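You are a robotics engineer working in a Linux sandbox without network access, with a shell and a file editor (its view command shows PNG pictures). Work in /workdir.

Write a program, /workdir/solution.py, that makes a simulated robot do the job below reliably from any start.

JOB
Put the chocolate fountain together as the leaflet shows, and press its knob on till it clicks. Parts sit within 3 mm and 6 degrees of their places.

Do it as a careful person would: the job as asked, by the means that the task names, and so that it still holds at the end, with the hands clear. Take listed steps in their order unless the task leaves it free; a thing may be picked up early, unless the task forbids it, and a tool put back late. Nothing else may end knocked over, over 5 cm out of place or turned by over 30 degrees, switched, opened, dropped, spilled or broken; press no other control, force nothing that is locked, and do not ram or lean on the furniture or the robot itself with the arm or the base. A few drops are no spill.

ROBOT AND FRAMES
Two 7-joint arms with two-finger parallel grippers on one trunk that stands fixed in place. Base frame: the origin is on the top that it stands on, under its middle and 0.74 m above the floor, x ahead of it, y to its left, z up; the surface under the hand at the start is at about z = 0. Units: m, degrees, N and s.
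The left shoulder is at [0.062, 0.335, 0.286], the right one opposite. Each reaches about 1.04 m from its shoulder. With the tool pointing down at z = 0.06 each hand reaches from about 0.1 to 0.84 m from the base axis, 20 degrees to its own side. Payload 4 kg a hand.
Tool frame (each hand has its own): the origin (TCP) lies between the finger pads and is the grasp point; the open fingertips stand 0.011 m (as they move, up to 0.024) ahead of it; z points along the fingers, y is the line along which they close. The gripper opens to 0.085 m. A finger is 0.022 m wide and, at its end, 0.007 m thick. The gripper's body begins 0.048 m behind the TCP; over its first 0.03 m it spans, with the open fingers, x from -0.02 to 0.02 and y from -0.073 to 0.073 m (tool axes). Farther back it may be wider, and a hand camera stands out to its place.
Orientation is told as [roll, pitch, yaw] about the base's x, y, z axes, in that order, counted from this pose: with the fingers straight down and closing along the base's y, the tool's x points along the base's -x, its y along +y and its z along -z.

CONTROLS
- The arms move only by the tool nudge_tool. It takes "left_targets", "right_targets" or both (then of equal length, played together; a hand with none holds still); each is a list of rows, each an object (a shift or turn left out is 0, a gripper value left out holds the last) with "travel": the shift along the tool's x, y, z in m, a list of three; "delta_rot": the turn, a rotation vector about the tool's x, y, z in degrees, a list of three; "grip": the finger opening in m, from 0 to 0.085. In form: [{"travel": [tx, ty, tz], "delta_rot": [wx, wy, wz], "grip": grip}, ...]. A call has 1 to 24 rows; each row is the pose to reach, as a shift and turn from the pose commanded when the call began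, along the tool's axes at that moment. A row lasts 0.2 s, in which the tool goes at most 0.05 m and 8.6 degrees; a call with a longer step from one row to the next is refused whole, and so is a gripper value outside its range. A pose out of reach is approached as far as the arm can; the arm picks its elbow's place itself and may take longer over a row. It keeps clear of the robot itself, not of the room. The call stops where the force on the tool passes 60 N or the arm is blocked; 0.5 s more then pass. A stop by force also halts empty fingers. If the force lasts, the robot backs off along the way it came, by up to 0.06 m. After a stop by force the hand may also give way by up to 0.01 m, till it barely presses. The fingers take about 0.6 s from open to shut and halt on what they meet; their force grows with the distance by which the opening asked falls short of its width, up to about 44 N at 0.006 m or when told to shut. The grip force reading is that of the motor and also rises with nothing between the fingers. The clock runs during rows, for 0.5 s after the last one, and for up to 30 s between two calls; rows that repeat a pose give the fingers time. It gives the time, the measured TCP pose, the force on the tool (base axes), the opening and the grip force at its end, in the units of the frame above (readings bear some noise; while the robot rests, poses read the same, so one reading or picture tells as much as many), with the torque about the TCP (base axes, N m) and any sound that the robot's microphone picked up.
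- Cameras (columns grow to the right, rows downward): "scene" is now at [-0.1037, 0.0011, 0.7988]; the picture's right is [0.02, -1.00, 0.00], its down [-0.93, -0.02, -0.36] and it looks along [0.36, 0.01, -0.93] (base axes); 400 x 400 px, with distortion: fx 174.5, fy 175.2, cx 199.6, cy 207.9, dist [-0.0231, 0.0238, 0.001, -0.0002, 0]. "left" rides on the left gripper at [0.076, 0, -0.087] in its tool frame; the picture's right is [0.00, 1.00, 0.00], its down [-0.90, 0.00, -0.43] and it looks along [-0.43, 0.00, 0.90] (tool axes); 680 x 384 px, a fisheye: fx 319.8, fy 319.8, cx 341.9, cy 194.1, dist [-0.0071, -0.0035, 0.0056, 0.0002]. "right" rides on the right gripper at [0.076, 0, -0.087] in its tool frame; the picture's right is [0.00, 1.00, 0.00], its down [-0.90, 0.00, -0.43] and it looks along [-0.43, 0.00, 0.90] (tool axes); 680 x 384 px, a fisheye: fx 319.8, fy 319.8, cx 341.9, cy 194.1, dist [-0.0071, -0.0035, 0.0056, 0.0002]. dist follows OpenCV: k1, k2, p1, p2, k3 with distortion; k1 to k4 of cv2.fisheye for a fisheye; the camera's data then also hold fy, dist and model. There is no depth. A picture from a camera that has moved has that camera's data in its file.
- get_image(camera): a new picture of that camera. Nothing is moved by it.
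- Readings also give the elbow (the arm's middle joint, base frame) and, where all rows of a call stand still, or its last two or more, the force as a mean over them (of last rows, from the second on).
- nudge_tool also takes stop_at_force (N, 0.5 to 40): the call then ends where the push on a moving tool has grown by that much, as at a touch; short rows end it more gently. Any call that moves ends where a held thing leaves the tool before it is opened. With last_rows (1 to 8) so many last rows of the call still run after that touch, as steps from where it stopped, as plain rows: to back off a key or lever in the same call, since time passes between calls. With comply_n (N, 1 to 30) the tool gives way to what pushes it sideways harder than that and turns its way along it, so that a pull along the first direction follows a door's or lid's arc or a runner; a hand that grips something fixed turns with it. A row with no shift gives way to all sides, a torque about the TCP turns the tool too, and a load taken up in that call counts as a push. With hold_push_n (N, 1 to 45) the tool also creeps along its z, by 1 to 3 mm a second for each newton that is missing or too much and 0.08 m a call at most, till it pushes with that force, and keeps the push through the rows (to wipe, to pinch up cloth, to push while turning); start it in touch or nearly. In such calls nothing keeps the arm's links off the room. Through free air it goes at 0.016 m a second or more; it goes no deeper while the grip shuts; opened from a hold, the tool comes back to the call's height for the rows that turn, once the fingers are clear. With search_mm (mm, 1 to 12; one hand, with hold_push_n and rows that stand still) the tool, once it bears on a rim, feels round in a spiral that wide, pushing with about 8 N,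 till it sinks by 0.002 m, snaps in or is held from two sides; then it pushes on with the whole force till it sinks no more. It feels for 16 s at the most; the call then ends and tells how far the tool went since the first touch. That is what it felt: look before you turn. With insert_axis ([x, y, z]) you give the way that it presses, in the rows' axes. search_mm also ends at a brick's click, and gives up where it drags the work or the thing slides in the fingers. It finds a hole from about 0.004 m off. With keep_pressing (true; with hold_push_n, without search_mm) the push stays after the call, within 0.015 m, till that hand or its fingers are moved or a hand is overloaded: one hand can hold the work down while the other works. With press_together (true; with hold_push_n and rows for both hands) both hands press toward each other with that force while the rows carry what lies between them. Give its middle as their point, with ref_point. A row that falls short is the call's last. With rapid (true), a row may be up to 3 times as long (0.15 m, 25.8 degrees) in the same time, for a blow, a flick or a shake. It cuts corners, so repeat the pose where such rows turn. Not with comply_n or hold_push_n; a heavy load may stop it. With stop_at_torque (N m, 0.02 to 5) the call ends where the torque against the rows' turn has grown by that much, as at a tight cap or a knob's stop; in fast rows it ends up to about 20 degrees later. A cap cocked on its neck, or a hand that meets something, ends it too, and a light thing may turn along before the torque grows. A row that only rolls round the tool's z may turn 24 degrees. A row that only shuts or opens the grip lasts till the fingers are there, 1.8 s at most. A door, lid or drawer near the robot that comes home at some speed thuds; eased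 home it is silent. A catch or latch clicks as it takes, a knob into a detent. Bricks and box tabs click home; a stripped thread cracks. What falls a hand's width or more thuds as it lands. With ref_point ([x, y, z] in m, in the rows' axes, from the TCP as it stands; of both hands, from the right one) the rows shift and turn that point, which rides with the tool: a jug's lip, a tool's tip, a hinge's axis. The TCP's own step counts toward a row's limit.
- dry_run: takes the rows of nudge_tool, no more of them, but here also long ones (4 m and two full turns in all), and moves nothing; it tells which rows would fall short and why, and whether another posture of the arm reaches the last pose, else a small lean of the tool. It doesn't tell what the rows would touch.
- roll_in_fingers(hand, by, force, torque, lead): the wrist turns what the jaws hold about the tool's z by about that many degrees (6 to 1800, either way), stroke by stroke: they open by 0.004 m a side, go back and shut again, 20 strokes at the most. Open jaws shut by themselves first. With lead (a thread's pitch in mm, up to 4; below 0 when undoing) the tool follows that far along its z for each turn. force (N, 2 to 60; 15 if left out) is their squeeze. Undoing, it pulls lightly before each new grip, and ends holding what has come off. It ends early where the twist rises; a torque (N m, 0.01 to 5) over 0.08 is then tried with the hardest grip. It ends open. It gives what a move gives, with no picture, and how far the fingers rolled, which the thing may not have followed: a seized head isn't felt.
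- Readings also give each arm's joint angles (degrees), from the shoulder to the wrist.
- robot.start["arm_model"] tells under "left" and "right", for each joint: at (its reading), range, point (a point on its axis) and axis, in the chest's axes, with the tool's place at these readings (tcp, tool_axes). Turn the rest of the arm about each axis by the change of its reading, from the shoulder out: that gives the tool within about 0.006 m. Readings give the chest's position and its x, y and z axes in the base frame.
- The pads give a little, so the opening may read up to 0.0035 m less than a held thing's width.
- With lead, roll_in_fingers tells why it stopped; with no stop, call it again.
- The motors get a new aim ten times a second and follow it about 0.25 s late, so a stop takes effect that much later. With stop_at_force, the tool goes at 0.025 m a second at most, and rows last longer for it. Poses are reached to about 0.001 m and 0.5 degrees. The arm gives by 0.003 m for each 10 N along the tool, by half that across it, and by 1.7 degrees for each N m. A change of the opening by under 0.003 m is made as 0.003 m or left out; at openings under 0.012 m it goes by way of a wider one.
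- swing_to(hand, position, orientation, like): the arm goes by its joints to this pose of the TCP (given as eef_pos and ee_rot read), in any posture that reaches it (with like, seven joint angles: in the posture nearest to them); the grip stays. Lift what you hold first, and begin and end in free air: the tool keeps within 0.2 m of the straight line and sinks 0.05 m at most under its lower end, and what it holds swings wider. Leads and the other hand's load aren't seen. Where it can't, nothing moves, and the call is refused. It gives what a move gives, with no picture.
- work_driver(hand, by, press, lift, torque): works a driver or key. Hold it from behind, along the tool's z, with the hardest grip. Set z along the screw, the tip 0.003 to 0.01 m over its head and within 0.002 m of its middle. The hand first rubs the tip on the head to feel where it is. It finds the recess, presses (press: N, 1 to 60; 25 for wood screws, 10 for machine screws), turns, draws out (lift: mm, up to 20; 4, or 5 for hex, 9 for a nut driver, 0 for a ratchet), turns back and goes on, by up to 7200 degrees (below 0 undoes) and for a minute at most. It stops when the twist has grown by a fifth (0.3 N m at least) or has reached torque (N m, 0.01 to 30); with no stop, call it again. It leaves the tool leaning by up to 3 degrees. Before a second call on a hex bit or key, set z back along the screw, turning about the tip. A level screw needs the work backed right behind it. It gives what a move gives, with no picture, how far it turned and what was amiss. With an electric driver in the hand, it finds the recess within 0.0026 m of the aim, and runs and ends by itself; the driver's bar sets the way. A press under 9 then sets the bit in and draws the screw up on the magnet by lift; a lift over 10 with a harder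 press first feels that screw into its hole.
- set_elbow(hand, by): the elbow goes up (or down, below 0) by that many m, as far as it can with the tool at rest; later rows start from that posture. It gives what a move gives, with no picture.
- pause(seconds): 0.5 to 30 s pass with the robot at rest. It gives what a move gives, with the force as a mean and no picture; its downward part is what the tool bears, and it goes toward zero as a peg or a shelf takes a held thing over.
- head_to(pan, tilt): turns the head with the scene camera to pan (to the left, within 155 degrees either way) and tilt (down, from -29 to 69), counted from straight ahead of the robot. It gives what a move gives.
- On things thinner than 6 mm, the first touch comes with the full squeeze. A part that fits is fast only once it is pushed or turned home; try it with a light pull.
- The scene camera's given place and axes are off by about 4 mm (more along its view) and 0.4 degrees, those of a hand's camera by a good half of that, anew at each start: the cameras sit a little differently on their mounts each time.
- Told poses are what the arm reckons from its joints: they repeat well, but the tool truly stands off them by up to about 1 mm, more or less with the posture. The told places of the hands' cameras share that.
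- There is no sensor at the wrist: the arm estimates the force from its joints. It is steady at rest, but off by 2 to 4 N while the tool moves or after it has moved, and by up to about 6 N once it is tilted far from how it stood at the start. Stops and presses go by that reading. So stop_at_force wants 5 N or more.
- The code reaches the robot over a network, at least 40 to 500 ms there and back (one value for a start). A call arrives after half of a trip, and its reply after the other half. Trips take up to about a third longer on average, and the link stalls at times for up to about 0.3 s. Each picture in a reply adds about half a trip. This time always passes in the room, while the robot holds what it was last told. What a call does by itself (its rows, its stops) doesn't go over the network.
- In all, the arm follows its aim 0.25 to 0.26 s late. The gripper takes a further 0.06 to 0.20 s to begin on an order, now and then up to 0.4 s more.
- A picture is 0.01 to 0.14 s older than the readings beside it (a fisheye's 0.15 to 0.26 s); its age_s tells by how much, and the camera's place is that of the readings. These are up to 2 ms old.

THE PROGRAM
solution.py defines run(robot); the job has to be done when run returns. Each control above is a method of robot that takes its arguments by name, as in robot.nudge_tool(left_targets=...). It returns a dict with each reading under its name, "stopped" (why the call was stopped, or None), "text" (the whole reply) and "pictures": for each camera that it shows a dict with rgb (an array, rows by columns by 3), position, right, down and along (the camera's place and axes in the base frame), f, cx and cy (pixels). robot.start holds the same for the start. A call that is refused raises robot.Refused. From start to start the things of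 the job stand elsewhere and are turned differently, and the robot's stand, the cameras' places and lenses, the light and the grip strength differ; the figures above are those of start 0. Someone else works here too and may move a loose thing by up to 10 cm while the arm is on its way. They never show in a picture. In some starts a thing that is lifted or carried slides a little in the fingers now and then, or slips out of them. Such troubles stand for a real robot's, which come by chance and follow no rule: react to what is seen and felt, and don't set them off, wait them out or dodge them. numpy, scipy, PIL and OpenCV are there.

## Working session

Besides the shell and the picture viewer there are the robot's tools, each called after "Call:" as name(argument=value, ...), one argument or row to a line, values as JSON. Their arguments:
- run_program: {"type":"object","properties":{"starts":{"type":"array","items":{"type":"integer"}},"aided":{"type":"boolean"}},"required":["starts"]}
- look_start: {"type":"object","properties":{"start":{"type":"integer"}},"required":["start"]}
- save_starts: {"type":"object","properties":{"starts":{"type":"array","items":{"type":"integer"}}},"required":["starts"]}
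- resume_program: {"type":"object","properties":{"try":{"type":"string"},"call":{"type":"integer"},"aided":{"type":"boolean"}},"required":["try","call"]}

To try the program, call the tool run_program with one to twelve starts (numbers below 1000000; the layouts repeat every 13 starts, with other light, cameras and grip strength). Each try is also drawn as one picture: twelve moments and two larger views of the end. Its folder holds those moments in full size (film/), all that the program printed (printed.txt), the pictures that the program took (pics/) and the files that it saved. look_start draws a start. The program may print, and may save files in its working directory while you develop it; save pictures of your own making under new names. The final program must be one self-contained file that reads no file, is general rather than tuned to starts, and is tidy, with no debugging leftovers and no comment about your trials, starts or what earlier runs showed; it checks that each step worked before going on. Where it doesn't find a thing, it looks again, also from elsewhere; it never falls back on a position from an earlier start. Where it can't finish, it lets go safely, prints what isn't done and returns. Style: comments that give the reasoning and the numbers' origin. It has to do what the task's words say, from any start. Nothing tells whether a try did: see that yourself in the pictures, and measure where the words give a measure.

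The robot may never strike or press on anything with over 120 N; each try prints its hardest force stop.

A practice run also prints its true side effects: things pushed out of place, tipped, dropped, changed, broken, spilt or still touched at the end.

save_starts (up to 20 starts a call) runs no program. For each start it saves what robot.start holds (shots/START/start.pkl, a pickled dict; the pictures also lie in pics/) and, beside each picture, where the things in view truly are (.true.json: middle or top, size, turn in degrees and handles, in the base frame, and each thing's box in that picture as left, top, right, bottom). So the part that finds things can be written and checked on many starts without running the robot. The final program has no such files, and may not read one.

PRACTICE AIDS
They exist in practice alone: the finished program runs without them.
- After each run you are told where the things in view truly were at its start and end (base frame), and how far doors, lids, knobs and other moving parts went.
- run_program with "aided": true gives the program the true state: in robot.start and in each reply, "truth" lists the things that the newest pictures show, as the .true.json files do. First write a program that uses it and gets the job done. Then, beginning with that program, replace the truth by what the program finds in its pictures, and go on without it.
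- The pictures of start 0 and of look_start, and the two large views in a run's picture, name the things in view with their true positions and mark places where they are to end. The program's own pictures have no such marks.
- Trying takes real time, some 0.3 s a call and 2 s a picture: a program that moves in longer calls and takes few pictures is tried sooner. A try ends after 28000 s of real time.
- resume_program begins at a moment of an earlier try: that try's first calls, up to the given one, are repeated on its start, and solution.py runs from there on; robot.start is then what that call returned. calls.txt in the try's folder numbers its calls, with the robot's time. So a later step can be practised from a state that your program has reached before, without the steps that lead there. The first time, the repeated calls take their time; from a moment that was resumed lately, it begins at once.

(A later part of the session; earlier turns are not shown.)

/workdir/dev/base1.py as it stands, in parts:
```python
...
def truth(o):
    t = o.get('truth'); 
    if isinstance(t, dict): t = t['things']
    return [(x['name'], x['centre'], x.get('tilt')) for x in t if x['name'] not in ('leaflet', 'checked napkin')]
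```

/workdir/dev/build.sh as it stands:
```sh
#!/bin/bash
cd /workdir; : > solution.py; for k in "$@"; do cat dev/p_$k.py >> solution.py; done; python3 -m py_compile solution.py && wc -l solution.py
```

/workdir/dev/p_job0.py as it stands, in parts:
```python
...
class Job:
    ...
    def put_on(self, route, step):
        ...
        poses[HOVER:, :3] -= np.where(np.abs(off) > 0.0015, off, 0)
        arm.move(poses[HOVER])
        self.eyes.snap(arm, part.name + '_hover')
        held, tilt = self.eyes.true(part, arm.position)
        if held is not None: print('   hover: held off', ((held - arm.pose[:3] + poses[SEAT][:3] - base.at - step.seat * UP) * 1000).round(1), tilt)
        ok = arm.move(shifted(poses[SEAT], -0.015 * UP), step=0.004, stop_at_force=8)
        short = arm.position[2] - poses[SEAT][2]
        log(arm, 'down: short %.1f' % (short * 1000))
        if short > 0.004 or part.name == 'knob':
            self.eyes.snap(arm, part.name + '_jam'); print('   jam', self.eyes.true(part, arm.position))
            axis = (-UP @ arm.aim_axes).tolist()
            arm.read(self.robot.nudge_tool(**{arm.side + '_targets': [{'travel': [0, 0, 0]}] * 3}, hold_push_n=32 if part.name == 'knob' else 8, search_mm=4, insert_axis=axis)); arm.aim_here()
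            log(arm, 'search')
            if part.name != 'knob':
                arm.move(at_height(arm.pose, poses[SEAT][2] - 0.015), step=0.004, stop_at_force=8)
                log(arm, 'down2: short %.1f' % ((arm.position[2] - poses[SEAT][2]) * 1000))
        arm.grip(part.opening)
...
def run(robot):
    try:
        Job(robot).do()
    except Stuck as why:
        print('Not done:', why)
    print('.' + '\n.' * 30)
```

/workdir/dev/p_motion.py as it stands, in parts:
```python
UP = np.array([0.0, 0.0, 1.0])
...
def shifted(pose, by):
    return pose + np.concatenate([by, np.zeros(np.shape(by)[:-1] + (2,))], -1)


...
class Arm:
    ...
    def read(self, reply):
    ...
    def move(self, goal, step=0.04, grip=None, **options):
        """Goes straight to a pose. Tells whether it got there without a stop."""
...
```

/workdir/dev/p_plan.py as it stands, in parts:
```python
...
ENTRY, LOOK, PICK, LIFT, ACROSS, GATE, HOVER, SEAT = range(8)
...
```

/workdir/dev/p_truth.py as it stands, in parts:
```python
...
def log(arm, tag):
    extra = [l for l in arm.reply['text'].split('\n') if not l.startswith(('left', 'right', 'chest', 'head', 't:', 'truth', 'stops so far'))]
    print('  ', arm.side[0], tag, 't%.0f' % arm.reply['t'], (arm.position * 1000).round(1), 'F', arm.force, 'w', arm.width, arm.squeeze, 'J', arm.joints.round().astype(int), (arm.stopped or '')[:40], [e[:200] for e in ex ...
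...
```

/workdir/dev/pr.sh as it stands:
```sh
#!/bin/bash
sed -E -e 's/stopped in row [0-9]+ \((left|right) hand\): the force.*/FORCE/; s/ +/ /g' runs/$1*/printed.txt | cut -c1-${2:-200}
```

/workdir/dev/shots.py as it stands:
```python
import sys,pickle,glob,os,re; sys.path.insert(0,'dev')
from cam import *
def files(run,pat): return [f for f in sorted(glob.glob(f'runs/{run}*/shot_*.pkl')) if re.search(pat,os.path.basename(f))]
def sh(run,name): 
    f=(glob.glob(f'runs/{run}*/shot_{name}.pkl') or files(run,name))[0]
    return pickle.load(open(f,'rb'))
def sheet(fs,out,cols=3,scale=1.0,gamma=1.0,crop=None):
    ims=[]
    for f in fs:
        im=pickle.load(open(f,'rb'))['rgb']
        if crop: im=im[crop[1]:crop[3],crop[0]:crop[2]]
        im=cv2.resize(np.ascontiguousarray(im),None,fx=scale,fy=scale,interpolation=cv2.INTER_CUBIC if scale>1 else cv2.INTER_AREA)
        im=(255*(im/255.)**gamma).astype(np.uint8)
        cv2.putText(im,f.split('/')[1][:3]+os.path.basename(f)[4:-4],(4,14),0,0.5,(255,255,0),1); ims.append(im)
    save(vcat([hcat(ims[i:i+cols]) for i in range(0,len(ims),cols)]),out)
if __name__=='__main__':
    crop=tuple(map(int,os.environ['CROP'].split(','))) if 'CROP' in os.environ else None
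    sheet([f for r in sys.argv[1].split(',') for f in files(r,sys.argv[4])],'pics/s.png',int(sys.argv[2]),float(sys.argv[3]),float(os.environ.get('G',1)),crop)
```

Call:
run_program(
  starts=[0,2,3,8],
  aided=true,
)

```text
start 0: the program ran to its end; ended at 420 s after 285 calls; force stops 0; side effects: none; picture: runs/007_start0/film.png
truly, at the start (base frame, m): chocolate fountain base middle [0.225, 0.023, 0.056], turned -108.0 degrees; orange seal ring middle [0.155, 0.197, 0.015], turned -90.0 degrees; fountain basin middle [0.235, 0.352, 0.026], turned -90.0 degrees; auger middle [0.305, 0.197, 0.105], turned -90.0 degrees; fountain column middle [0.23, 0.197, 0.095], turned -90.0 degrees; spacer ring middle [0.155, -0.153, 0.021], turned -90.0 degrees; large tier middle [0.283, -0.188, 0.028], turned -90.0 degrees; spacer ring middle [0.155, -0.219, 0.021], turned -90.0 degrees; middle tier middle [0.295, -0.318, 0.028], turned -90.0 degrees; spacer ring middle [0.155, -0.285, 0.021], turned -90.0 degrees; small tier middle [0.227, -0.39, 0.028], turned -90.0 degrees; fountain crown middle [0.155, -0.353, 0.024], turned -90.0 degrees; auger knob middle [0.21, -0.288, 0.022], turned -90.0 degrees; leaflet middle [0.526, 0.033, 0.133], turned -84.0 degrees; checked napkin middle [0.498, -0.354, 0.022], its own corners [[0.587, -0.297, 0.001], [0.525, -0.405, 0.001], [0.519, -0.43, 0.001], [0.391, -0.235, 0.001]], 26% lying open; tiers board middle [0.235, -0.278, 0.005], turned -90.0 degrees
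truly, at the end (base frame, m): chocolate fountain base middle [0.225, 0.023, 0.056], turned -108.0 degrees; fountain basin middle [0.224, 0.023, 0.096], turned 166.0 degrees; auger middle [0.225, 0.023, 0.189], turned -88.0 degrees; fountain column middle [0.225, 0.023, 0.179], turned -90.0 degrees; spacer ring middle [0.225, 0.023, 0.169], turned -130.0 degrees; large tier middle [0.225, 0.023, 0.14], turned -100.0 degrees; spacer ring middle [0.225, 0.024, 0.123], turned -110.0 degrees; middle tier middle [0.225, 0.024, 0.186], turned -111.0 degrees; spacer ring middle [0.226, 0.024, 0.215], turned 163.0 degrees; small tier middle [0.226, 0.024, 0.232], turned -164.0 degrees; fountain crown middle [0.226, 0.024, 0.264], turned -144.0 degrees; auger knob middle [0.225, 0.023, 0.284], turned -130.0 degrees; basin board middle [0.235, 0.302, 0.018], turned -90.0 degrees; tiers board middle [0.235, -0.278, 0.005], turned -90.0 degrees; yellow t-shirt middle [0.513, 0.391, 0.032], its own corners (two of the hem, then the upper outer ends) [[0.434, 0.387, 0.001], [0.506, 0.395, 0.001], [0.562, 0.293, 0.001], [0.459, 0.468, 0.001]], the middle of its top edge [0.597, 0.369, 0.005], 21% lying open; checked napkin middle [0.498, -0.354, 0.022], its own corners [[0.587, -0.297, 0.001], [0.525, -0.405, 0.001], [0.519, -0.43, 0.001], [0.391, -0.235, 0.001]], 26% lying open
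 44.0 J [-18  28 -68 128 -25  25  88] stopped in row 17 (right hand): the forc 
   on [  0.   0. 168.] 0
   clock 815.356262922287
spacer right merit 1.45 [  0.1604  -0.2804   0.0413 220.     -40.    ] 110.0
   r grip t311 [ 160.3 -280.6   41.8] F [0.2 1.3 0.5] w 0.0409 43.1 J [ 14  48 -28 132  26  49 153]  
   lifted [0.   0.   0.03] 0
   gate: held off [ 0.5  0.7 -0. ] 1 base [0.225 0.023 0.   ]
   hover: held off [ 0.  0. -0.] 1
   r down: short 0.7 t325 [227.4  16.9 236. ] F [ 0.4 -0.4 -0.5] w 0.0403 41.5 J [  1  13 -38 126 -49  42 109] stopped in row 13 (right hand): the forc 
   on [  0.   0. 204.] 0
   clock 887.6307146549225
small tier right merit 2.62 [  0.234   -0.3912   0.0543 170.     -40.    ] 100.0
   r grip t338 [ 234.2 -391.    55.1] F [0.9 1.9 0.1] w 0.0403 43.6 J [-50  60 -55 118  38  73 136]  
   lifted [0.   0.   0.03] 0
   gate: held off [ 0.4  1.1 -0. ] 1 base [0.225 0.023 0.   ]
   hover: held off [ 0. -0. -0.] 0
   r down: short 0.5 t351 [227.   15.7 258.8] F [ 0.8 -0.3 -1.4] w 0.0403 44.1 J [ -94   -6 -122  128  -60   52  112] stopped in row 12 (right hand): the forc 
   on [  1.   0. 214.] 0
   clock 949.040424823761
crown right merit 2.69 [  0.16    -0.3548   0.0442 160.     -40.    ] 110.0
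   r grip t363 [ 160.1 -354.9   44.5] F [ 0.2  1.9 -0.7] w 0.0556 44.4 J [-56  61 -55 133  40  59 124]  
   lifted [0.   0.   0.03] 0
   gate: held off [-0.3  0.2 -0. ] 0 base [0.225 0.023 0.   ]
   hover: held off [0. 0. 1.] 0
   r down: short -0.1 t373 [227.1  18.1 284.1] F [-0.6 -0.1 -1.1] w 0.0556 43.1 J [-29  18 -77 120 -28  41  85] stopped in row 17 (right hand): the forc 
   on [  0.   1. 250.] 0
   clock 990.1067185401917
knob right merit 2.22 [  0.2164  -0.2917   0.0473 150.     -35.    ] 110.0
   r grip t386 [ 216.5 -291.6   47.3] F [ 1.4  0.4 -0.2] w 0.022 44.5 J [-48  58 -57 131  34  50 113]  
   lifted [0.   0.   0.03] 0
   gate: held off [0.3 0.2 1. ] 0 base [0.225 0.023 0.   ]
   auger [0.225 0.023 0.094]
   hover: held off [ 0.  0. -0.] 0
   r down: short 0.7 t394 [228.2  16.1 310. ] F [ 0.3 -1.1 -1.8] w 0.022 44.1 J [-33  14 -82 114 -23  49  76] stopped in row 10 (right hand): the forc ['heard: snap']
   jam (array([0.226, 0.024, 0.273]), 0)
   r search t411 [227.7  17.  308.3] F [ 1.4 -1.   5.4] w 0.022 44.0 J [-33  14 -82 115 -23  48  76]  ['the right tool went since the first touch: [-0.0008, 0.0002, -0.001]']
   on [  0.   0. 272.] 0
   clock 1160.4214036464691
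.
.
.
.
.
.
.
.
.
.
.
.
.
.
.
.
.
.
.
.
.
.
.
.
.
.
.
.
.
.
.

start 2: the program ran to its end; ended at 440 s after 280 calls; force stops 0; side effects: none; picture: runs/007_start2/film.png
truly, at the start (base frame, m): chocolate fountain base middle [0.217, 0.015, 0.056], turned -113.0 degrees; orange seal ring middle [0.155, 0.197, 0.015], turned -90.0 degrees; fountain basin middle [0.235, 0.352, 0.026], turned -90.0 degrees; auger middle [0.305, 0.197, 0.105], turned -90.0 degrees; fountain column middle [0.23, 0.197, 0.095], turned -90.0 degrees; spacer ring middle [0.155, -0.153, 0.021], turned -90.0 degrees; large tier middle [0.283, -0.188, 0.028], turned -90.0 degrees; spacer ring middle [0.155, -0.219, 0.021], turned -90.0 degrees; middle tier middle [0.295, -0.318, 0.028], turned -90.0 degrees; spacer ring middle [0.155, -0.285, 0.021], turned -90.0 degrees; small tier middle [0.227, -0.39, 0.028], turned -90.0 degrees; fountain crown middle [0.155, -0.353, 0.024], turned -90.0 degrees; auger knob middle [0.21, -0.288, 0.022], turned -90.0 degrees; leaflet middle [0.553, -0.003, 0.133], turned -88.0 degrees; checked napkin middle [0.498, -0.354, 0.022], its own corners [[0.587, -0.296, 0.001], [0.525, -0.405, 0.001], [0.519, -0.43, 0.001], [0.391, -0.235, 0.001]], 26% lying open; tiers board middle [0.235, -0.278, 0.005], turned -90.0 degrees
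truly, at the end (base frame, m): chocolate fountain base middle [0.217, 0.015, 0.056], turned -113.0 degrees; fountain basin middle [0.217, 0.015, 0.096], turned -180.0 degrees; auger middle [0.217, 0.015, 0.189], turned -90.0 degrees; fountain column middle [0.217, 0.015, 0.179], turned -90.0 degrees; spacer ring middle [0.217, 0.015, 0.169], turned -121.0 degrees; large tier middle [0.217, 0.016, 0.14], turned -100.0 degrees; spacer ring middle [0.217, 0.016, 0.123], turned -110.0 degrees; middle tier middle [0.217, 0.015, 0.186], turned -110.0 degrees; spacer ring middle [0.217, 0.015, 0.215], turned 160.0 degrees; small tier middle [0.217, 0.016, 0.232], turned -162.0 degrees; fountain crown middle [0.218, 0.016, 0.264], turned -143.0 degrees; auger knob middle [0.217, 0.015, 0.286], turned -130.0 degrees; basin board middle [0.235, 0.302, 0.018], turned -90.0 degrees; tiers board middle [0.235, -0.278, 0.005], turned -90.0 degrees; yellow t-shirt middle [0.513, 0.391, 0.032], its own corners (two of the hem, then the upper outer ends) [[0.434, 0.387, 0.001], [0.506, 0.395, 0.001], [0.562, 0.293, 0.001], [0.458, 0.468, 0.001]], the middle of its top edge [0.597, 0.369, 0.005], 21% lying open; checked napkin middle [0.498, -0.354, 0.022], its own corners [[0.587, -0.296, 0.001], [0.525, -0.405, 0.001], [0.519, -0.43, 0.001], [0.391, -0.235, 0.001]], 26% lying open
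J [-11  19 -54 130 -45  32 108] stopped in row 17 (right hand): the forc 
   on [  0.   0. 168.] 0
   clock 817.1637861728668
spacer right merit 1.49 [  0.1604  -0.2804   0.0413 220.     -40.    ] 110.0
   r grip t325 [ 159.8 -280.5   41.2] F [0.5 0.4 0. ] w 0.0408 24.2 J [ 14  48 -29 132  26  49 153]  
   lifted [0.    0.    0.031] 1
   gate: held off [-0.5  0.7  1. ] 1 base [0.217 0.015 0.   ]
   hover: held off [-1. -0.  1.] 0
   r down: short -0.8 t340 [219.4   8.4 234.5] F [-0.8 -1.3 -0.1] w 0.0408 23.3 J [  0  11 -38 128 -51  42 112] stopped in row 13 (right hand): the forc 
   on [  0.   0. 204.] 0
   clock 886.1403915882111
small tier right merit 2.61 [  0.234   -0.3912   0.0543 170.     -40.    ] 100.0
   r grip t354 [ 233.7 -391.    54.8] F [ 3.7 -1.5  1.5] w 0.0403 23.6 J [-50  61 -55 118  38  73 136]  
   lifted [0.   0.   0.03] 0
   gate: held off [-0.6  1.1 -0. ] 0 base [0.217 0.015 0.   ]
   hover: held off [-1.  0. -0.] 0
   r down: short -0.1 t367 [218.8   8.3 258.2] F [-1.  -0.2  2.1] w 0.0403 24.1 J [ -91   -4 -119  130  -59   51  112] stopped in row 12 (right hand): the forc 
   on [  0.   1. 214.] 0
   clock 950.4910390377045
crown right merit 2.69 [  0.16    -0.3548   0.0442 160.     -40.    ] 110.0
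   r grip t381 [ 159.7 -354.6   44.4] F [-1.  -0.2  2.1] w 0.0556 23.8 J [-56  60 -55 133  40  59 123]  
   lifted [0.   0.   0.03] 0
   gate: held off [-0.3  1.2 -0. ] 0 base [0.217 0.015 0.   ]
   hover: held off [-1.  1. -0.] 0
   r down: short -0.6 t391 [218.3  10.  283.6] F [-0.4 -1.1  2.6] w 0.0556 24.3 J [-33  15 -78 122 -32  43  89] stopped in row 16 (right hand): the forc 
   on [ -1.   0. 250.] 0
   clock 1000.8612549304962
knob right merit 2.22 [  0.2164  -0.2917   0.0473 150.     -35.    ] 110.0
   r grip t405 [ 216.5 -291.8   47.2] F [-1.  -1.5 -0.5] w 0.0221 23.5 J [-47  57 -56 131  33  50 114]  
   lifted [0.    0.    0.031] 0
   gate: held off [-0.7  0.2 -0. ] 0 base [0.217 0.015 0.   ]
   auger [0.217 0.015 0.094]
   hover: held off [-1. -0.  1.] 0
   r down: short 0.7 t414 [219.5   7.7 310. ] F [-0.1  0.4  1.7] w 0.0221 23.3 J [-40  10 -86 116 -28  51  81] stopped in row 10 (right hand): the forc 
   jam (array([0.217, 0.015, 0.274]), 0)
   r search t431 [219.6   8.6 309.7] F [-1.2 -0.6  8.4] w 0.0221 24.2 J [-39  10 -84 116 -28  51  82]  ['the right tool went since the first touch: [-0.0009, 0.0, -0.0001]']
   on [  0.   0. 274.] 0
   clock 1183.0475347042084
.
.
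.
.
.
.
.
.
.
.
.
.
.
.
.
.
.
.
.
.
.
.
.
.
.
.
.
.
.
.
.

start 3: the program ran to its end; ended at 455 s after 281 calls; force stops 0; side effects: none; picture: runs/007_start3/film.png
truly, at the start (base frame, m): chocolate fountain base middle [0.201, 0.028, 0.056], turned -75.0 degrees; orange seal ring middle [0.155, 0.197, 0.015], turned -90.0 degrees; fountain basin middle [0.235, 0.352, 0.026], turned -90.0 degrees; auger middle [0.305, 0.197, 0.105], turned -90.0 degrees; fountain column middle [0.23, 0.197, 0.095], turned -90.0 degrees; spacer ring middle [0.155, -0.153, 0.021], turned -90.0 degrees; large tier middle [0.283, -0.188, 0.028], turned -90.0 degrees; spacer ring middle [0.155, -0.219, 0.021], turned -90.0 degrees; middle tier middle [0.295, -0.318, 0.028], turned -90.0 degrees; spacer ring middle [0.155, -0.285, 0.021], turned -90.0 degrees; small tier middle [0.227, -0.39, 0.028], turned -90.0 degrees; fountain crown middle [0.155, -0.353, 0.024], turned -90.0 degrees; auger knob middle [0.21, -0.288, 0.022], turned -90.0 degrees; leaflet middle [0.521, 0.021, 0.133], turned -96.0 degrees; tiers board middle [0.235, -0.278, 0.005], turned -90.0 degrees; checked napkin middle [0.498, -0.354, 0.022], its own corners [[0.587, -0.297, 0.001], [0.525, -0.405, 0.001], [0.519, -0.43, 0.001], [0.391, -0.235, 0.001]], 26% lying open
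truly, at the end (base frame, m): chocolate fountain base middle [0.201, 0.028, 0.056], turned -75.0 degrees; fountain basin middle [0.201, 0.028, 0.096], turned 170.0 degrees; auger middle [0.201, 0.028, 0.189], turned -90.0 degrees; fountain column middle [0.201, 0.028, 0.179], turned -86.0 degrees; spacer ring middle [0.2, 0.028, 0.169], turned -121.0 degrees; large tier middle [0.201, 0.028, 0.14], turned -91.0 degrees; spacer ring middle [0.201, 0.029, 0.123], turned -111.0 degrees; middle tier middle [0.2, 0.029, 0.186], turned -112.0 degrees; spacer ring middle [0.2, 0.029, 0.215], turned 166.0 degrees; small tier middle [0.201, 0.029, 0.232], turned -155.0 degrees; fountain crown middle [0.201, 0.029, 0.264], turned -136.0 degrees; auger knob middle [0.2, 0.028, 0.286], turned -131.0 degrees; basin board middle [0.235, 0.302, 0.018], turned -90.0 degrees; tiers board middle [0.235, -0.278, 0.005], turned -90.0 degrees; yellow t-shirt middle [0.513, 0.391, 0.032], its own corners (two of the hem, then the upper outer ends) [[0.434, 0.387, 0.001], [0.506, 0.395, 0.001], [0.562, 0.293, 0.001], [0.459, 0.468, 0.001]], the middle of its top edge [0.597, 0.369, 0.005], 21% lying open; checked napkin middle [0.498, -0.354, 0.022], its own corners [[0.587, -0.297, 0.001], [0.525, -0.405, 0.001], [0.519, -0.43, 0.001], [0.391, -0.235, 0.001]], 26% lying open
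.46 [  0.1604  -0.2804   0.0413 220.     -40.    ] 120.0
   r grip t335 [ 160.6 -280.4   41.4] F [ 0.1 -1.8  0.6] w 0.0407 27.9 J [ 14  48 -28 132  26  49 153]  
   lifted [0.   0.   0.03] 0
   gate: held off [-0.4 -0.4  1. ] 0 base [0.201 0.028 0.   ]
   hover: held off [ 0. -1. -0.] 0
   r down: short -0.3 t350 [204.3  22.4 235. ] F [-1.1 -2.3  0.1] w 0.0407 28.0 J [  6  15 -36 124 -45  46 112] stopped in row 13 (right hand): the forc 
   on [ -1.   0. 204.] 0
   clock 916.5774028301239
small tier right merit 2.63 [  0.234   -0.3912   0.0543 170.     -40.    ] 110.0
   SWING NOT CLEAR [ -4.8   3.7 -29.1 112.1 -40.1  73.7 110.3] [-52.315   49.6733 -64.4061 104.0902  25.9029  93.0834 143.8343] (np.True_, np.True_)
   r grip t367 [ 233.9 -391.4   54.8] F [-1.7 -0.9  1.4] w 0.0405 27.0 J [-50  60 -55 118  38  73 136]  
   lifted [0.   0.   0.03] 0
   gate: held off [-0.8  0.2 -0. ] 0 base [0.201 0.028 0.   ]
   hover: held off [ 0.  0. -0.] 0
   r down: short -0.1 t380 [203.3  21.9 258.2] F [-1.2 -2.2  0.4] w 0.0405 27.7 J [ -86  -12 -110  126  -61   64  121] stopped in row 12 (right hand): the forc 
   on [  0.   0. 214.] 0
   clock 978.3930995464325
crown right merit 2.71 [  0.16    -0.3548   0.0442 160.     -40.    ] 120.0
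   r grip t394 [ 159.7 -354.5   44.7] F [-1.9 -2.5  3.5] w 0.0557 28.4 J [-56  60 -55 133  40  59 123]  
   lifted [0.    0.    0.029] 0
   gate: held off [-0.4 -0.5 -0. ] 0 base [0.201 0.028 0.   ]
   hover: held off [-1.  0. -0.] 0
   r down: short 0.3 t405 [203.7  24.5 284.5] F [-0.8 -1.4 -0.1] w 0.0557 27.6 J [-23  23 -77 118 -22  44  84] stopped in row 16 (right hand): the forc 
   on [  0.   0. 250.] 0
   clock 1027.065818309784
knob right merit 2.22 [  0.2169  -0.2905   0.0473 160.     -35.    ] 120.0
   r grip t420 [ 216.8 -290.5   47.2] F [-0.1 -1.5  0.9] w 0.0216 28.4 J [-35  50 -45 129  24  48 131]  
   lifted [0.   0.   0.03] 0
   gate: held off [-0.8  0.9  1. ] 0 base [0.201 0.028 0.   ]
   auger [0.2   0.028 0.094]
   hover: held off [-2. -0.  1.] 0
   r down: short 1.1 t429 [203.3  21.9 310.4] F [-0.9 -1.8  1. ] w 0.0216 27.6 J [-21  12 -71 112 -27  55  86] stopped in row 10 (right hand): the forc 
   jam (array([0.199, 0.028, 0.274]), 0)
   r search t447 [203.2  23.  310.4] F [-0.2 -2.6  7.3] w 0.0216 27.9 J [-20  12 -70 112 -27  55  86]  ['the right tool went since the first touch: [-0.0001, 0.0005, 0.0]']
   on [ -1.   0. 274.] 0
   clock 1225.7821655273438
.
.
.
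.
.
.
.
.
.
.
.
.
.
.
.
.
.
.
.
.
.
.
.
.
.
.
.
.
.
.
.

start 8: the program ran to its end; ended at 433 s after 280 calls; force stops 0; side effects: none; picture: runs/007_start8/film.png
truly, at the start (base frame, m): chocolate fountain base middle [0.185, 0.001, 0.056], turned -73.0 degrees; orange seal ring middle [0.155, 0.197, 0.015], turned -90.0 degrees; fountain basin middle [0.235, 0.352, 0.026], turned -90.0 degrees; auger middle [0.305, 0.197, 0.105], turned -90.0 degrees; fountain column middle [0.23, 0.197, 0.095], turned -90.0 degrees; spacer ring middle [0.155, -0.153, 0.021], turned -90.0 degrees; large tier middle [0.283, -0.188, 0.028], turned -90.0 degrees; spacer ring middle [0.155, -0.219, 0.021], turned -90.0 degrees; middle tier middle [0.295, -0.318, 0.028], turned -90.0 degrees; spacer ring middle [0.155, -0.285, 0.021], turned -90.0 degrees; small tier middle [0.227, -0.39, 0.028], turned -90.0 degrees; fountain crown middle [0.155, -0.353, 0.024], turned -90.0 degrees; auger knob middle [0.21, -0.288, 0.022], turned -90.0 degrees; leaflet middle [0.523, 0.031, 0.133], turned -87.0 degrees; tiers board middle [0.235, -0.278, 0.005], turned -90.0 degrees; checked napkin middle [0.498, -0.354, 0.022], its own corners [[0.587, -0.296, 0.001], [0.525, -0.405, 0.001], [0.519, -0.43, 0.001], [0.391, -0.235, 0.001]], 26% lying open
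truly, at the end (base frame, m): chocolate fountain base middle [0.185, 0.001, 0.056], turned -73.0 degrees; fountain basin middle [0.185, 0.001, 0.096], turned -80.0 degrees; auger middle [0.185, 0.001, 0.189], turned -90.0 degrees; fountain column middle [0.185, 0.002, 0.179], turned -90.0 degrees; spacer ring middle [0.185, 0.001, 0.169], turned -121.0 degrees; large tier middle [0.185, 0.002, 0.14], turned -91.0 degrees; spacer ring middle [0.185, 0.001, 0.123], turned -100.0 degrees; middle tier middle [0.185, 0.002, 0.186], turned -98.0 degrees; spacer ring middle [0.185, 0.002, 0.215], turned 167.0 degrees; small tier middle [0.185, 0.002, 0.232], turned -154.0 degrees; fountain crown middle [0.185, 0.002, 0.264], turned -135.0 degrees; auger knob middle [0.185, 0.002, 0.286], turned -130.0 degrees; basin board middle [0.235, 0.302, 0.018], turned -90.0 degrees; tiers board middle [0.235, -0.278, 0.005], turned -90.0 degrees; yellow t-shirt middle [0.513, 0.391, 0.032], its own corners (two of the hem, then the upper outer ends) [[0.434, 0.387, 0.001], [0.506, 0.395, 0.001], [0.562, 0.293, 0.001], [0.458, 0.468, 0.001]], the middle of its top edge [0.597, 0.369, 0.005], 21% lying open; checked napkin middle [0.498, -0.354, 0.022], its own corners [[0.587, -0.296, 0.001], [0.525, -0.405, 0.001], [0.519, -0.43, 0.001], [0.391, -0.235, 0.001]], 26% lying open
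4 21.9 J [ -94  -26 -106  130  -64   79  145] stopped in row 17 (right hand): the forc 
   on [  0.   0. 168.] 0
   clock 819.7706232070923
spacer right merit 1.48 [  0.1604  -0.2804   0.0413 220.     -40.    ] 120.0
   r grip t322 [ 160.2 -280.7   41.2] F [0.1 1.7 2.7] w 0.0408 21.5 J [ 14  48 -28 132  26  49 153]  
   lifted [0.   0.   0.03] 0
   gate: held off [-0.4 -0.4 -0. ] 0 base [0.185 0.001 0.   ]
   hover: held off [ 0. -1. -0.] 0
   r down: short -0.0 t336 [188.5  -4.8 235.3] F [-1.3  2.8  3.4] w 0.0408 21.8 J [  1  11 -37 128 -47  48 117] stopped in row 13 (right hand): the forc 
   on [  0.   0. 204.] 0
   clock 892.6505403518677
small tier right merit 2.56 [  0.234   -0.3912   0.0543 170.     -40.    ] 110.0
   r grip t349 [ 233.8 -391.1   54.6] F [1.  2.1 0.5] w 0.0404 21.2 J [-43  53 -41 118  29  66 148]  
   lifted [0.   0.   0.03] 0
   gate: held off [ 0.2  0.2 -1. ] 0 base [0.185 0.001 0.   ]
   hover: held off [ 0. -1. -1.] 0
   r down: short 0.8 t361 [187.6  -5.1 259.1] F [-2.6  1.4  2.2] w 0.0404 21.4 J [-71 -23 -82 130 -64  79 130] stopped in row 11 (right hand): the forc 
   on [  0.   0. 214.] 0
   clock 951.5461249351501
crown right merit 2.68 [  0.16    -0.3548   0.0442 160.     -40.    ] 120.0
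   r grip t375 [ 159.9 -354.9   44.4] F [-0.2  3.6  2.6] w 0.0556 21.7 J [-56  60 -55 133  40  59 124]  
   lifted [0.   0.   0.03] 0
   gate: held off [-0.4  0.5 -1. ] 0 base [0.185 0.001 0.   ]
   hover: held off [ 0.  0. -0.] 0
   r down: short 0.2 t385 [186.5  -3.1 284.4] F [-0.5  1.6  1.8] w 0.0556 22.0 J [-34  18 -82 122 -29  48  92] stopped in row 16 (right hand): the forc 
   on [  0.   0. 250.] 0
   clock 998.9033422470093
knob right merit 2.25 [  0.2169  -0.2905   0.0473 160.     -35.    ] 120.0
   r grip t399 [ 217.1 -290.4   47.6] F [-0.6  3.5  3.4] w 0.0216 21.6 J [-42  58 -57 129  34  54 117]  
   lifted [ 0.    -0.001  0.03 ] 0
   gate: held off [-0.8 -0.1 -0. ] 0 base [0.185 0.001 0.   ]
   auger [0.185 0.001 0.094]
   hover: held off [ 0.  0. -1.] 0
   r down: short 1.9 t407 [189.3  -5.1 311.2] F [-1.4  2.1  2.4] w 0.0216 21.0 J [-41  12 -89 116 -26  56  86] stopped in row 10 (right hand): the forc 
   jam (array([0.185, 0.001, 0.274]), 0)
   r search t424 [188.7  -4.2 310.9] F [-0.5  0.7  8.8] w 0.0216 21.9 J [-40  12 -88 116 -26  56  86]  ['the right tool went since the first touch: [-0.0004, 0.0001, 0.0]']
   on [  0.   1. 274.] 0
   clock 1188.7509512901306
.
.
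.
.
.
.
.
.
.
.
.
.
.
.
.
.
.
.
.
.
.
.
.
.
.
.
.
.
.
.
.
```

```bash
cd /workdir; for s in 0 2 3 8; do echo == $s; dev/pr.sh 007_start$s 230 | grep -E 'MOVED|LOST|now|held off|short|SWING|swing|lifted|heard|merit|pick' | grep -vE 'held off \[ ?-?[01]\.[0-9]? +-?[01]\.[0-9]? +-?[01]\.[0-9]? ?\] [01]( |$)|lifted \[ ?-?0\.(001)? +-?0\.(001)? +0.0(3|29|31) ?\] [01]|short -?[01]\.' | grep -v merit; done; dev/pr.sh 007_start0 | head -50
```

```text
== 0
 l down: short 3.6 t104 [226.8 18.7 116.5] F [ 0.8 0.1 -0.3] w 0.0403 41.8 J [ 30 55 -62 95 39 84 146] FORCE
 lifted [0. 0. 0.] 0
 l LOST t142 [229.6 196.5 208.7] F [1.4 0.8 0.6] w 0.0 6.0 J [-14 -6 -46 131 -6 54 92] stopped in row 2 (left hand): the held t 
 now (array([0.23 , 0.197, 0.01 ]), 0)
 now (array([0.23 , 0.197, 0.01 ]), 0)
== 2
 l swing True [ -6. 2. 1. 120. -10. 76. 155.] t7 [249.6 300.2 249.9] F [ 1.3 -1. -0.2] w 0.0853 0.0 J [ 19 1 26 121 -10 76 156] 
 r swing True [ -6. 2. 1. 120. -10. 76. 155.] t26 [ 250. -299.7 249.8] F [0.6 0.4 0.1] w 0.0853 0.1 J [ 4 1 11 121 -10 76 156] 
 MOVED late [0.155 0.197 0.01 ] [0.183 0.249 0.01 ]
== 3
 l swing True [ -6. 2. 1. 120. -10. 76. 155.] t6 [249.6 300.4 250. ] F [-0.9 -2.6 -0.9] w 0.0851 0.0 J [ 14 1 21 121 -10 76 156] 
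 MOVED late [0.155 0.197 0.01 ] [0.171 0.237 0.01 ]
 SWING NOT CLEAR [ -4.8 3.7 -29.1 112.1 -40.1 73.7 110.3] [-52.315 49.6733 -64.4061 104.0902 25.9029 93.0834 143.8343] (np.True_, np.True_)
 hover: held off [-2. -0. 1.] 0
== 8
 l swing True [ -6. 1. 1. 120. -10. 76. 155.] t6 [249.9 300.1 250.6] F [ 0.4 -0.5 0.8] w 0.0852 0.0 J [ 20 1 27 121 -10 76 156] 
 r swing True [ -6. 1. 1. 120. -10. 76. 155.] t34 [ 250.4 -300.3 249.7] F [-0.6 2.1 3.6] w 0.0852 0.1 J [-19 2 -13 120 -9 76 155] 
 MOVED late [ 0.295 -0.318 0.01 ] [ 0.258 -0.243 0.01 ]
 l surveyed t13 [229.7 79.8 249.4] F [0.9 1.3 1.2] w 0.0851 0.0 J [ 0 -7 -36 127 -26 50 70] 
 r surveyed t30 [229.5 -80.6 249.6] F [ 1.5 -1.5 0.2] w 0.0851 0.1 J [ 9 -6 -27 127 -25 49 69] 
seal right merit 1.81 [ 0.1532 0.1949 0.0357 50. -15. ] 40.0
 r grip t54 [153.4 195. 35.2] F [ 1.1 -0.4 0.2] w 0.043 17.1 J [ 63 49 -34 102 62 39 -86] 
 lifted [0. 0. 0.031] 0
 gate: held off [-0.5 -0.1 0. ] 0 base [0.225 0.023 0. ]
 hover: held off [ 0. 0. -0.] 0
 r down: short -0.7 t65 [222.4 21.1 95. ] F [ 1.4 -0.6 0.9] w 0.0427 20.2 J [ 44 29 -37 127 60 30 -89] stopped in row 18 (right hand): the forc 
 on [-1. 0. 70.] 0
 clock 143.52604961395264
basin left merit 1.96 [ 0.239 0.3543 0.0429 210. -25. ] 110.0
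 l grip t92 [238.5 354.3 43.1] F [1.8 2.3 2.6] w 0.0409 43.3 J [-45 42 -38 132 25 40 136] 
 lifted [ 0. -0.001 0.029] 0
 gate: held off [-0.9 -1.3 -1. ] 0 base [0.225 0.023 0. ]
 hover: held off [-1. -0. -1.] 0
 l down: short 3.6 t104 [226.8 18.7 116.5] F [ 0.8 0.1 -0.3] w 0.0403 41.8 J [ 30 55 -62 95 39 84 146] FORCE
 on [ 0. -1. 80.] 0
 clock 245.15057706832886
auger left merit 2.90 [ 0.305 0.197 0.2017 230. 0. ] 230.0
 l grip t118 [305.2 196.8 202.4] F [1.8 0.7 4.3] w 0.008 43.6 J [ 23 4 -6 124 1 52 101] 
 lifted [-0.001 0. 0.029] 0
 gate: held off [-0.6 0.8 -1. ] 0 base [0.225 0.023 0. ]
 hover: held off [ 0. 0. -1.] 0
 l down: short 0.9 t127 [225.5 23. 286.6] F [1.8 0.3 1.2] w 0.008 43.8 J [ 46 8 -18 102 3 70 65] FORCE
 on [ 0. 0. 94.] 0
 clock 316.4122953414917
column left merit 2.72 [ 0.23 0.197 0.1786 240. 0. ] 240.0
 l grip t141 [229.8 197.1 178.8] F [ 2.7 -0.6 0.7] w 0.0318 43.7 J [-13 0 -49 134 -1 46 84] 
 lifted [0. 0. 0.] 0
 l LOST t142 [229.6 196.5 208.7] F [1.4 0.8 0.6] w 0.0 6.0 J [-14 -6 -46 131 -6 54 92] stopped in row 2 (left hand): the held t 
 now (array([0.23 , 0.197, 0.01 ]), 0)
 now (array([0.23 , 0.197, 0.01 ]), 0)
column left merit 2.80 [ 0.23 0.197 0.1786 240. 0. ] 240.0
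 l grip t153 [229.9 197.2 178.9] F [ 1.5 -0.2 1.3] w 0.0318 43.0 J [-12 0 -48 134 -1 46 84] 
 lifted [0. 0. 0.03] 0
 gate: held off [ 0.5 -0.2 -0. ] 0 base [0.225 0.023 0. ]
 hover: held off [ 0. 0. -0.] 0
 l down: short 0.4 t171 [224.6 23.1 263. ] F [ 1.4 -1. 0.4] w 0.0318 43.9 J [ 13 17 -62 105 16 68 40] FORCE
 on [-1. 1. 94.] 0
 clock 531.8408708572388
spacer right merit 1.53 [ 0.1609 -0.226 0.0387 130. -56. ] 110.0
 r grip t192 [ 160.8 -225.9 38.3] F [ 1.3 0. -2.7] w 0.0409 43.4 J [-47 66 -36 135 6 35 138] 
 lifted [0. 0. 0.031] 0
 gate: held off [-0.4 0.7 -0. ] 0 base [0.225 0.023 0. ]
 hover: held off [-1. 0. 1.] 0
 r down: short -0.4 t209 [227.3 14.8 140.3] F [ 0.7 0.4 -2.4] w 0.0409 43.5 J [-22 62 -68 138 -47 1 133] stopped in row 15 (right hand): the forc 
 on [ 0. 1. 112.] 0
 clock 610.9245624542236
large tier right merit 2.08 [ 0.2876 -0.1959 0.0517 120. -56. ] 110.0
 r grip t223 [ 287.1 -196.2 51.6] F [ 0.5 0.3 -2.2] w 0.0403 43.5 J [-48 70 -50 120 6 43 120] 
```

```bash
cd /workdir
python3 dev/shots.py 007_start8 2 1.0 'survey'
```

```text
(no output)
```

View /workdir/pics/s.png

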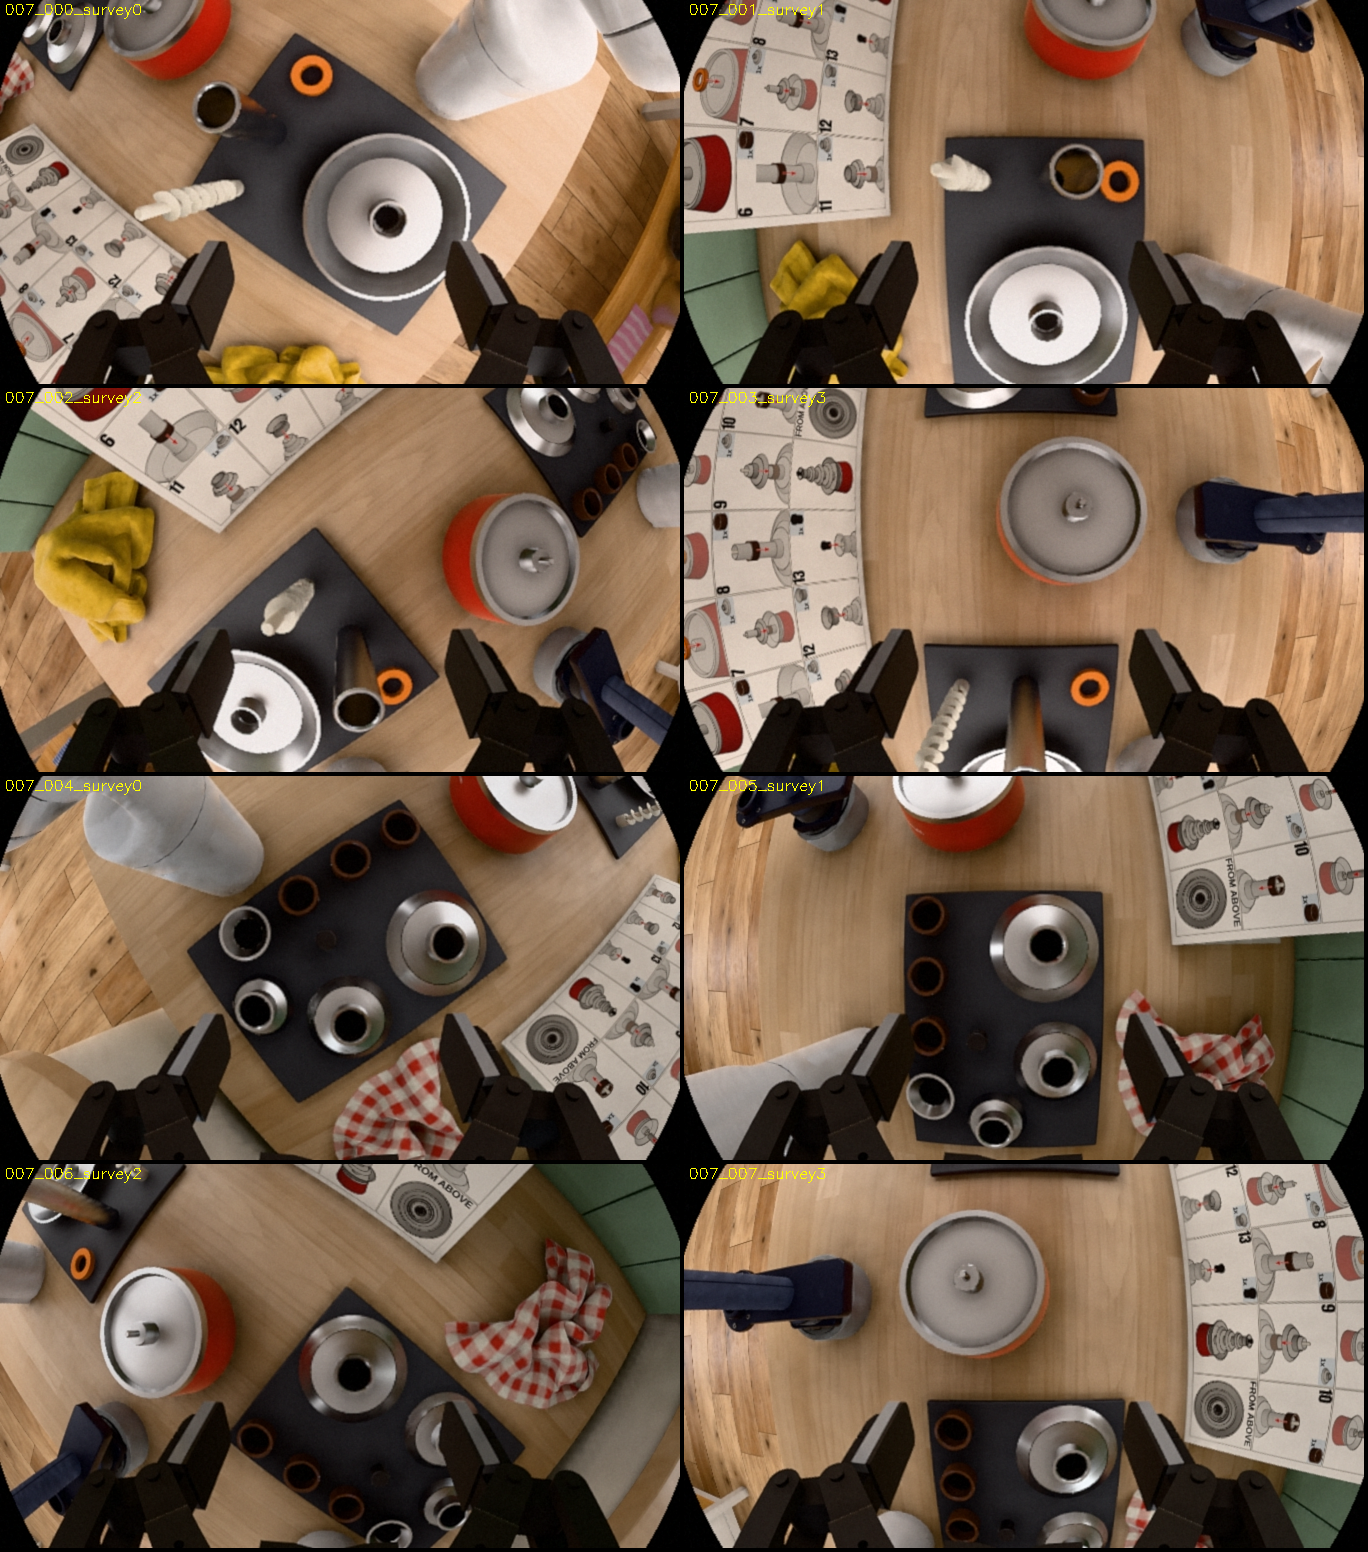

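```bash
cd /workdir; python3 - <<'EOF'
s=open('dev/p_job0.py').read()
s=s.replace("if short > 0.004 or part.name == 'knob':","""if part.name == 'knob' and short < 0.008:
            for force in (16, 24, 32):
                if 'snap' in arm.reply['text']: break
                arm.move(shifted(arm.pose, -0.016 * UP), step=0.001, stop_at_force=force); log(arm, 'press %d' % force)
        elif short > 0.007:""")
s=s.replace("""    print('.' + '\\n.' * 30)\n""","""    print(' ' * 3000 + '.')\n""")
open('dev/p_job0.py','w').write(s)
EOF
dev/build.sh head motion parts plan truth job0
```

```text
685 solution.py
```

Call:
run_program(
  starts=[4,5,6,7,9,10,11,12,13,14,15,16],
  aided=true,
)

```text
start 4: the program ran to its end; ended at 519 s after 270 calls; force stops 0; side effects: none; picture: runs/008_start4/film.png
truly, at the start (base frame, m): chocolate fountain base middle [0.219, 0.023, 0.056], turned -93.0 degrees; orange seal ring middle [0.155, 0.197, 0.015], turned -90.0 degrees; fountain basin middle [0.235, 0.352, 0.026], turned -90.0 degrees; auger middle [0.305, 0.197, 0.105], turned -90.0 degrees; fountain column middle [0.23, 0.197, 0.095], turned -90.0 degrees; spacer ring middle [0.155, -0.153, 0.021], turned -90.0 degrees; large tier middle [0.283, -0.188, 0.028], turned -90.0 degrees; spacer ring middle [0.155, -0.219, 0.021], turned -90.0 degrees; middle tier middle [0.295, -0.318, 0.028], turned -90.0 degrees; spacer ring middle [0.155, -0.285, 0.021], turned -90.0 degrees; small tier middle [0.227, -0.39, 0.028], turned -90.0 degrees; fountain crown middle [0.155, -0.353, 0.024], turned -90.0 degrees; auger knob middle [0.21, -0.288, 0.022], turned -90.0 degrees; leaflet middle [0.537, -0.011, 0.133], turned -94.0 degrees; checked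 napkin middle [0.498, -0.354, 0.022], its own corners [[0.587, -0.297, 0.001], [0.525, -0.405, 0.001], [0.519, -0.43, 0.001], [0.391, -0.235, 0.001]], 26% lying open; tiers board middle [0.235, -0.278, 0.005], turned -90.0 degrees
truly, at the end (base frame, m): chocolate fountain base middle [0.219, 0.023, 0.056], turned -93.0 degrees; fountain basin middle [0.219, 0.023, 0.096], turned 160.0 degrees; auger middle [0.219, 0.023, 0.189], turned -90.0 degrees; fountain column middle [0.219, 0.024, 0.179], turned -89.0 degrees; spacer ring middle [0.219, 0.024, 0.169], turned -130.0 degrees; large tier middle [0.219, 0.023, 0.14], turned -100.0 degrees; spacer ring middle [0.219, 0.024, 0.123], turned -110.0 degrees; middle tier middle [0.219, 0.024, 0.186], turned -108.0 degrees; spacer ring middle [0.219, 0.024, 0.215], turned 160.0 degrees; small tier middle [0.219, 0.024, 0.232], turned -160.0 degrees; fountain crown middle [0.219, 0.024, 0.264], turned -140.0 degrees; auger knob middle [0.219, 0.023, 0.284], turned -130.0 degrees; basin board middle [0.235, 0.302, 0.018], turned -90.0 degrees; tiers board middle [0.235, -0.278, 0.005], turned -90.0 degrees; yellow t-shirt middle [0.513, 0.391, 0.032], its own corners (two of the hem, then the upper outer ends) [[0.434, 0.387, 0.001], [0.506, 0.395, 0.001], [0.562, 0.293, 0.001], [0.459, 0.468, 0.001]], the middle of its top edge [0.597, 0.369, 0.005], 21% lying open; checked napkin middle [0.498, -0.354, 0.022], its own corners [[0.587, -0.297, 0.001], [0.525, -0.405, 0.001], [0.519, -0.43, 0.001], [0.391, -0.235, 0.001]], 26% lying open
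                                                                                                                                                                                                                                                                                                                                                                                                                                                                                                                                                                                                                                                                                                                                                                                                                                                                                                                                                                                                                                                                                                                                                                                                                                                                                                                                                                                                                                                                                                                                                                                                                                                                                                                                                                                                                                                                                                                                                                                                                                                                                                                                                                                                                                                                                                                                                                                                                                                                                                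                                                                                                  .

start 5: the program ran to its end; ended at 419 s after 270 calls; force stops 0; side effects: none; picture: runs/008_start5/film.png
truly, at the start (base frame, m): chocolate fountain base middle [0.19, 0.012, 0.056], turned -103.0 degrees; orange seal ring middle [0.155, 0.197, 0.015], turned -90.0 degrees; fountain basin middle [0.235, 0.352, 0.026], turned -90.0 degrees; auger middle [0.305, 0.197, 0.105], turned -90.0 degrees; fountain column middle [0.23, 0.197, 0.095], turned -90.0 degrees; spacer ring middle [0.155, -0.153, 0.021], turned -90.0 degrees; large tier middle [0.283, -0.188, 0.028], turned -90.0 degrees; spacer ring middle [0.155, -0.219, 0.021], turned -90.0 degrees; middle tier middle [0.295, -0.318, 0.028], turned -90.0 degrees; spacer ring middle [0.155, -0.285, 0.021], turned -90.0 degrees; small tier middle [0.227, -0.39, 0.028], turned -90.0 degrees; fountain crown middle [0.155, -0.353, 0.024], turned -90.0 degrees; auger knob middle [0.21, -0.288, 0.022], turned -90.0 degrees; leaflet middle [0.543, -0.007, 0.133], turned -90.0 degrees; checked napkin middle [0.498, -0.354, 0.022], its own corners [[0.587, -0.296, 0.001], [0.525, -0.405, 0.001], [0.519, -0.43, 0.001], [0.391, -0.235, 0.001]], 26% lying open; tiers board middle [0.235, -0.278, 0.005], turned -90.0 degrees
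truly, at the end (base frame, m): chocolate fountain base middle [0.19, 0.012, 0.056], turned -103.0 degrees; fountain basin middle [0.19, 0.012, 0.096], turned -110.0 degrees; auger middle [0.19, 0.012, 0.189], turned -91.0 degrees; fountain column middle [0.19, 0.012, 0.179], turned -87.0 degrees; spacer ring middle [0.19, 0.012, 0.169], turned -119.0 degrees; large tier middle [0.19, 0.013, 0.14], turned -90.0 degrees; spacer ring middle [0.19, 0.012, 0.123], turned -100.0 degrees; middle tier middle [0.19, 0.012, 0.186], turned -109.0 degrees; spacer ring middle [0.19, 0.012, 0.215], turned 176.0 degrees; small tier middle [0.19, 0.012, 0.232], turned -162.0 degrees; fountain crown middle [0.19, 0.012, 0.264], turned -131.0 degrees; auger knob middle [0.19, 0.012, 0.284], turned -132.0 degrees; basin board middle [0.235, 0.302, 0.018], turned -90.0 degrees; tiers board middle [0.235, -0.278, 0.005], turned -90.0 degrees; yellow t-shirt middle [0.513, 0.391, 0.032], its own corners (two of the hem, then the upper outer ends) [[0.434, 0.387, 0.001], [0.506, 0.395, 0.001], [0.562, 0.293, 0.001], [0.458, 0.468, 0.001]], the middle of its top edge [0.597, 0.369, 0.005], 21% lying open; checked napkin middle [0.498, -0.354, 0.022], its own corners [[0.587, -0.296, 0.001], [0.525, -0.405, 0.001], [0.519, -0.43, 0.001], [0.391, -0.235, 0.001]], 26% lying open
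                                                                                                                                                                                                                                                                                                                                                                                                                                                                                                                                                                                                                                                                                                                                                                                                                                                                                                                                                                                                                                                                                                                                                                                                                                                                                                                                                                                                                                                                                                                                                                                                                                                                                                                                                                                                                                                                                                                                                                                                                                                                                                                                                                                                                                                                                                                                                                                                                                                                                                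                                                                                                  .

start 6: the program ran to its end; ended at 468 s after 284 calls; force stops 0; side effects: none; picture: runs/008_start6/film.png
truly, at the start (base frame, m): chocolate fountain base middle [0.201, 0.015, 0.056], turned -85.0 degrees; orange seal ring middle [0.155, 0.197, 0.015], turned -90.0 degrees; fountain basin middle [0.235, 0.352, 0.026], turned -90.0 degrees; auger middle [0.305, 0.197, 0.105], turned -90.0 degrees; fountain column middle [0.23, 0.197, 0.095], turned -90.0 degrees; spacer ring middle [0.155, -0.153, 0.021], turned -90.0 degrees; large tier middle [0.283, -0.188, 0.028], turned -90.0 degrees; spacer ring middle [0.155, -0.219, 0.021], turned -90.0 degrees; middle tier middle [0.295, -0.318, 0.028], turned -90.0 degrees; spacer ring middle [0.155, -0.285, 0.021], turned -90.0 degrees; small tier middle [0.227, -0.39, 0.028], turned -90.0 degrees; fountain crown middle [0.155, -0.353, 0.024], turned -90.0 degrees; auger knob middle [0.21, -0.288, 0.022], turned -90.0 degrees; leaflet middle [0.532, 0.022, 0.133], turned -88.0 degrees; tiers board middle [0.235, -0.278, 0.005], turned -90.0 degrees; checked napkin middle [0.498, -0.354, 0.022], its own corners [[0.587, -0.297, 0.001], [0.525, -0.405, 0.001], [0.519, -0.43, 0.001], [0.391, -0.235, 0.001]], 26% lying open
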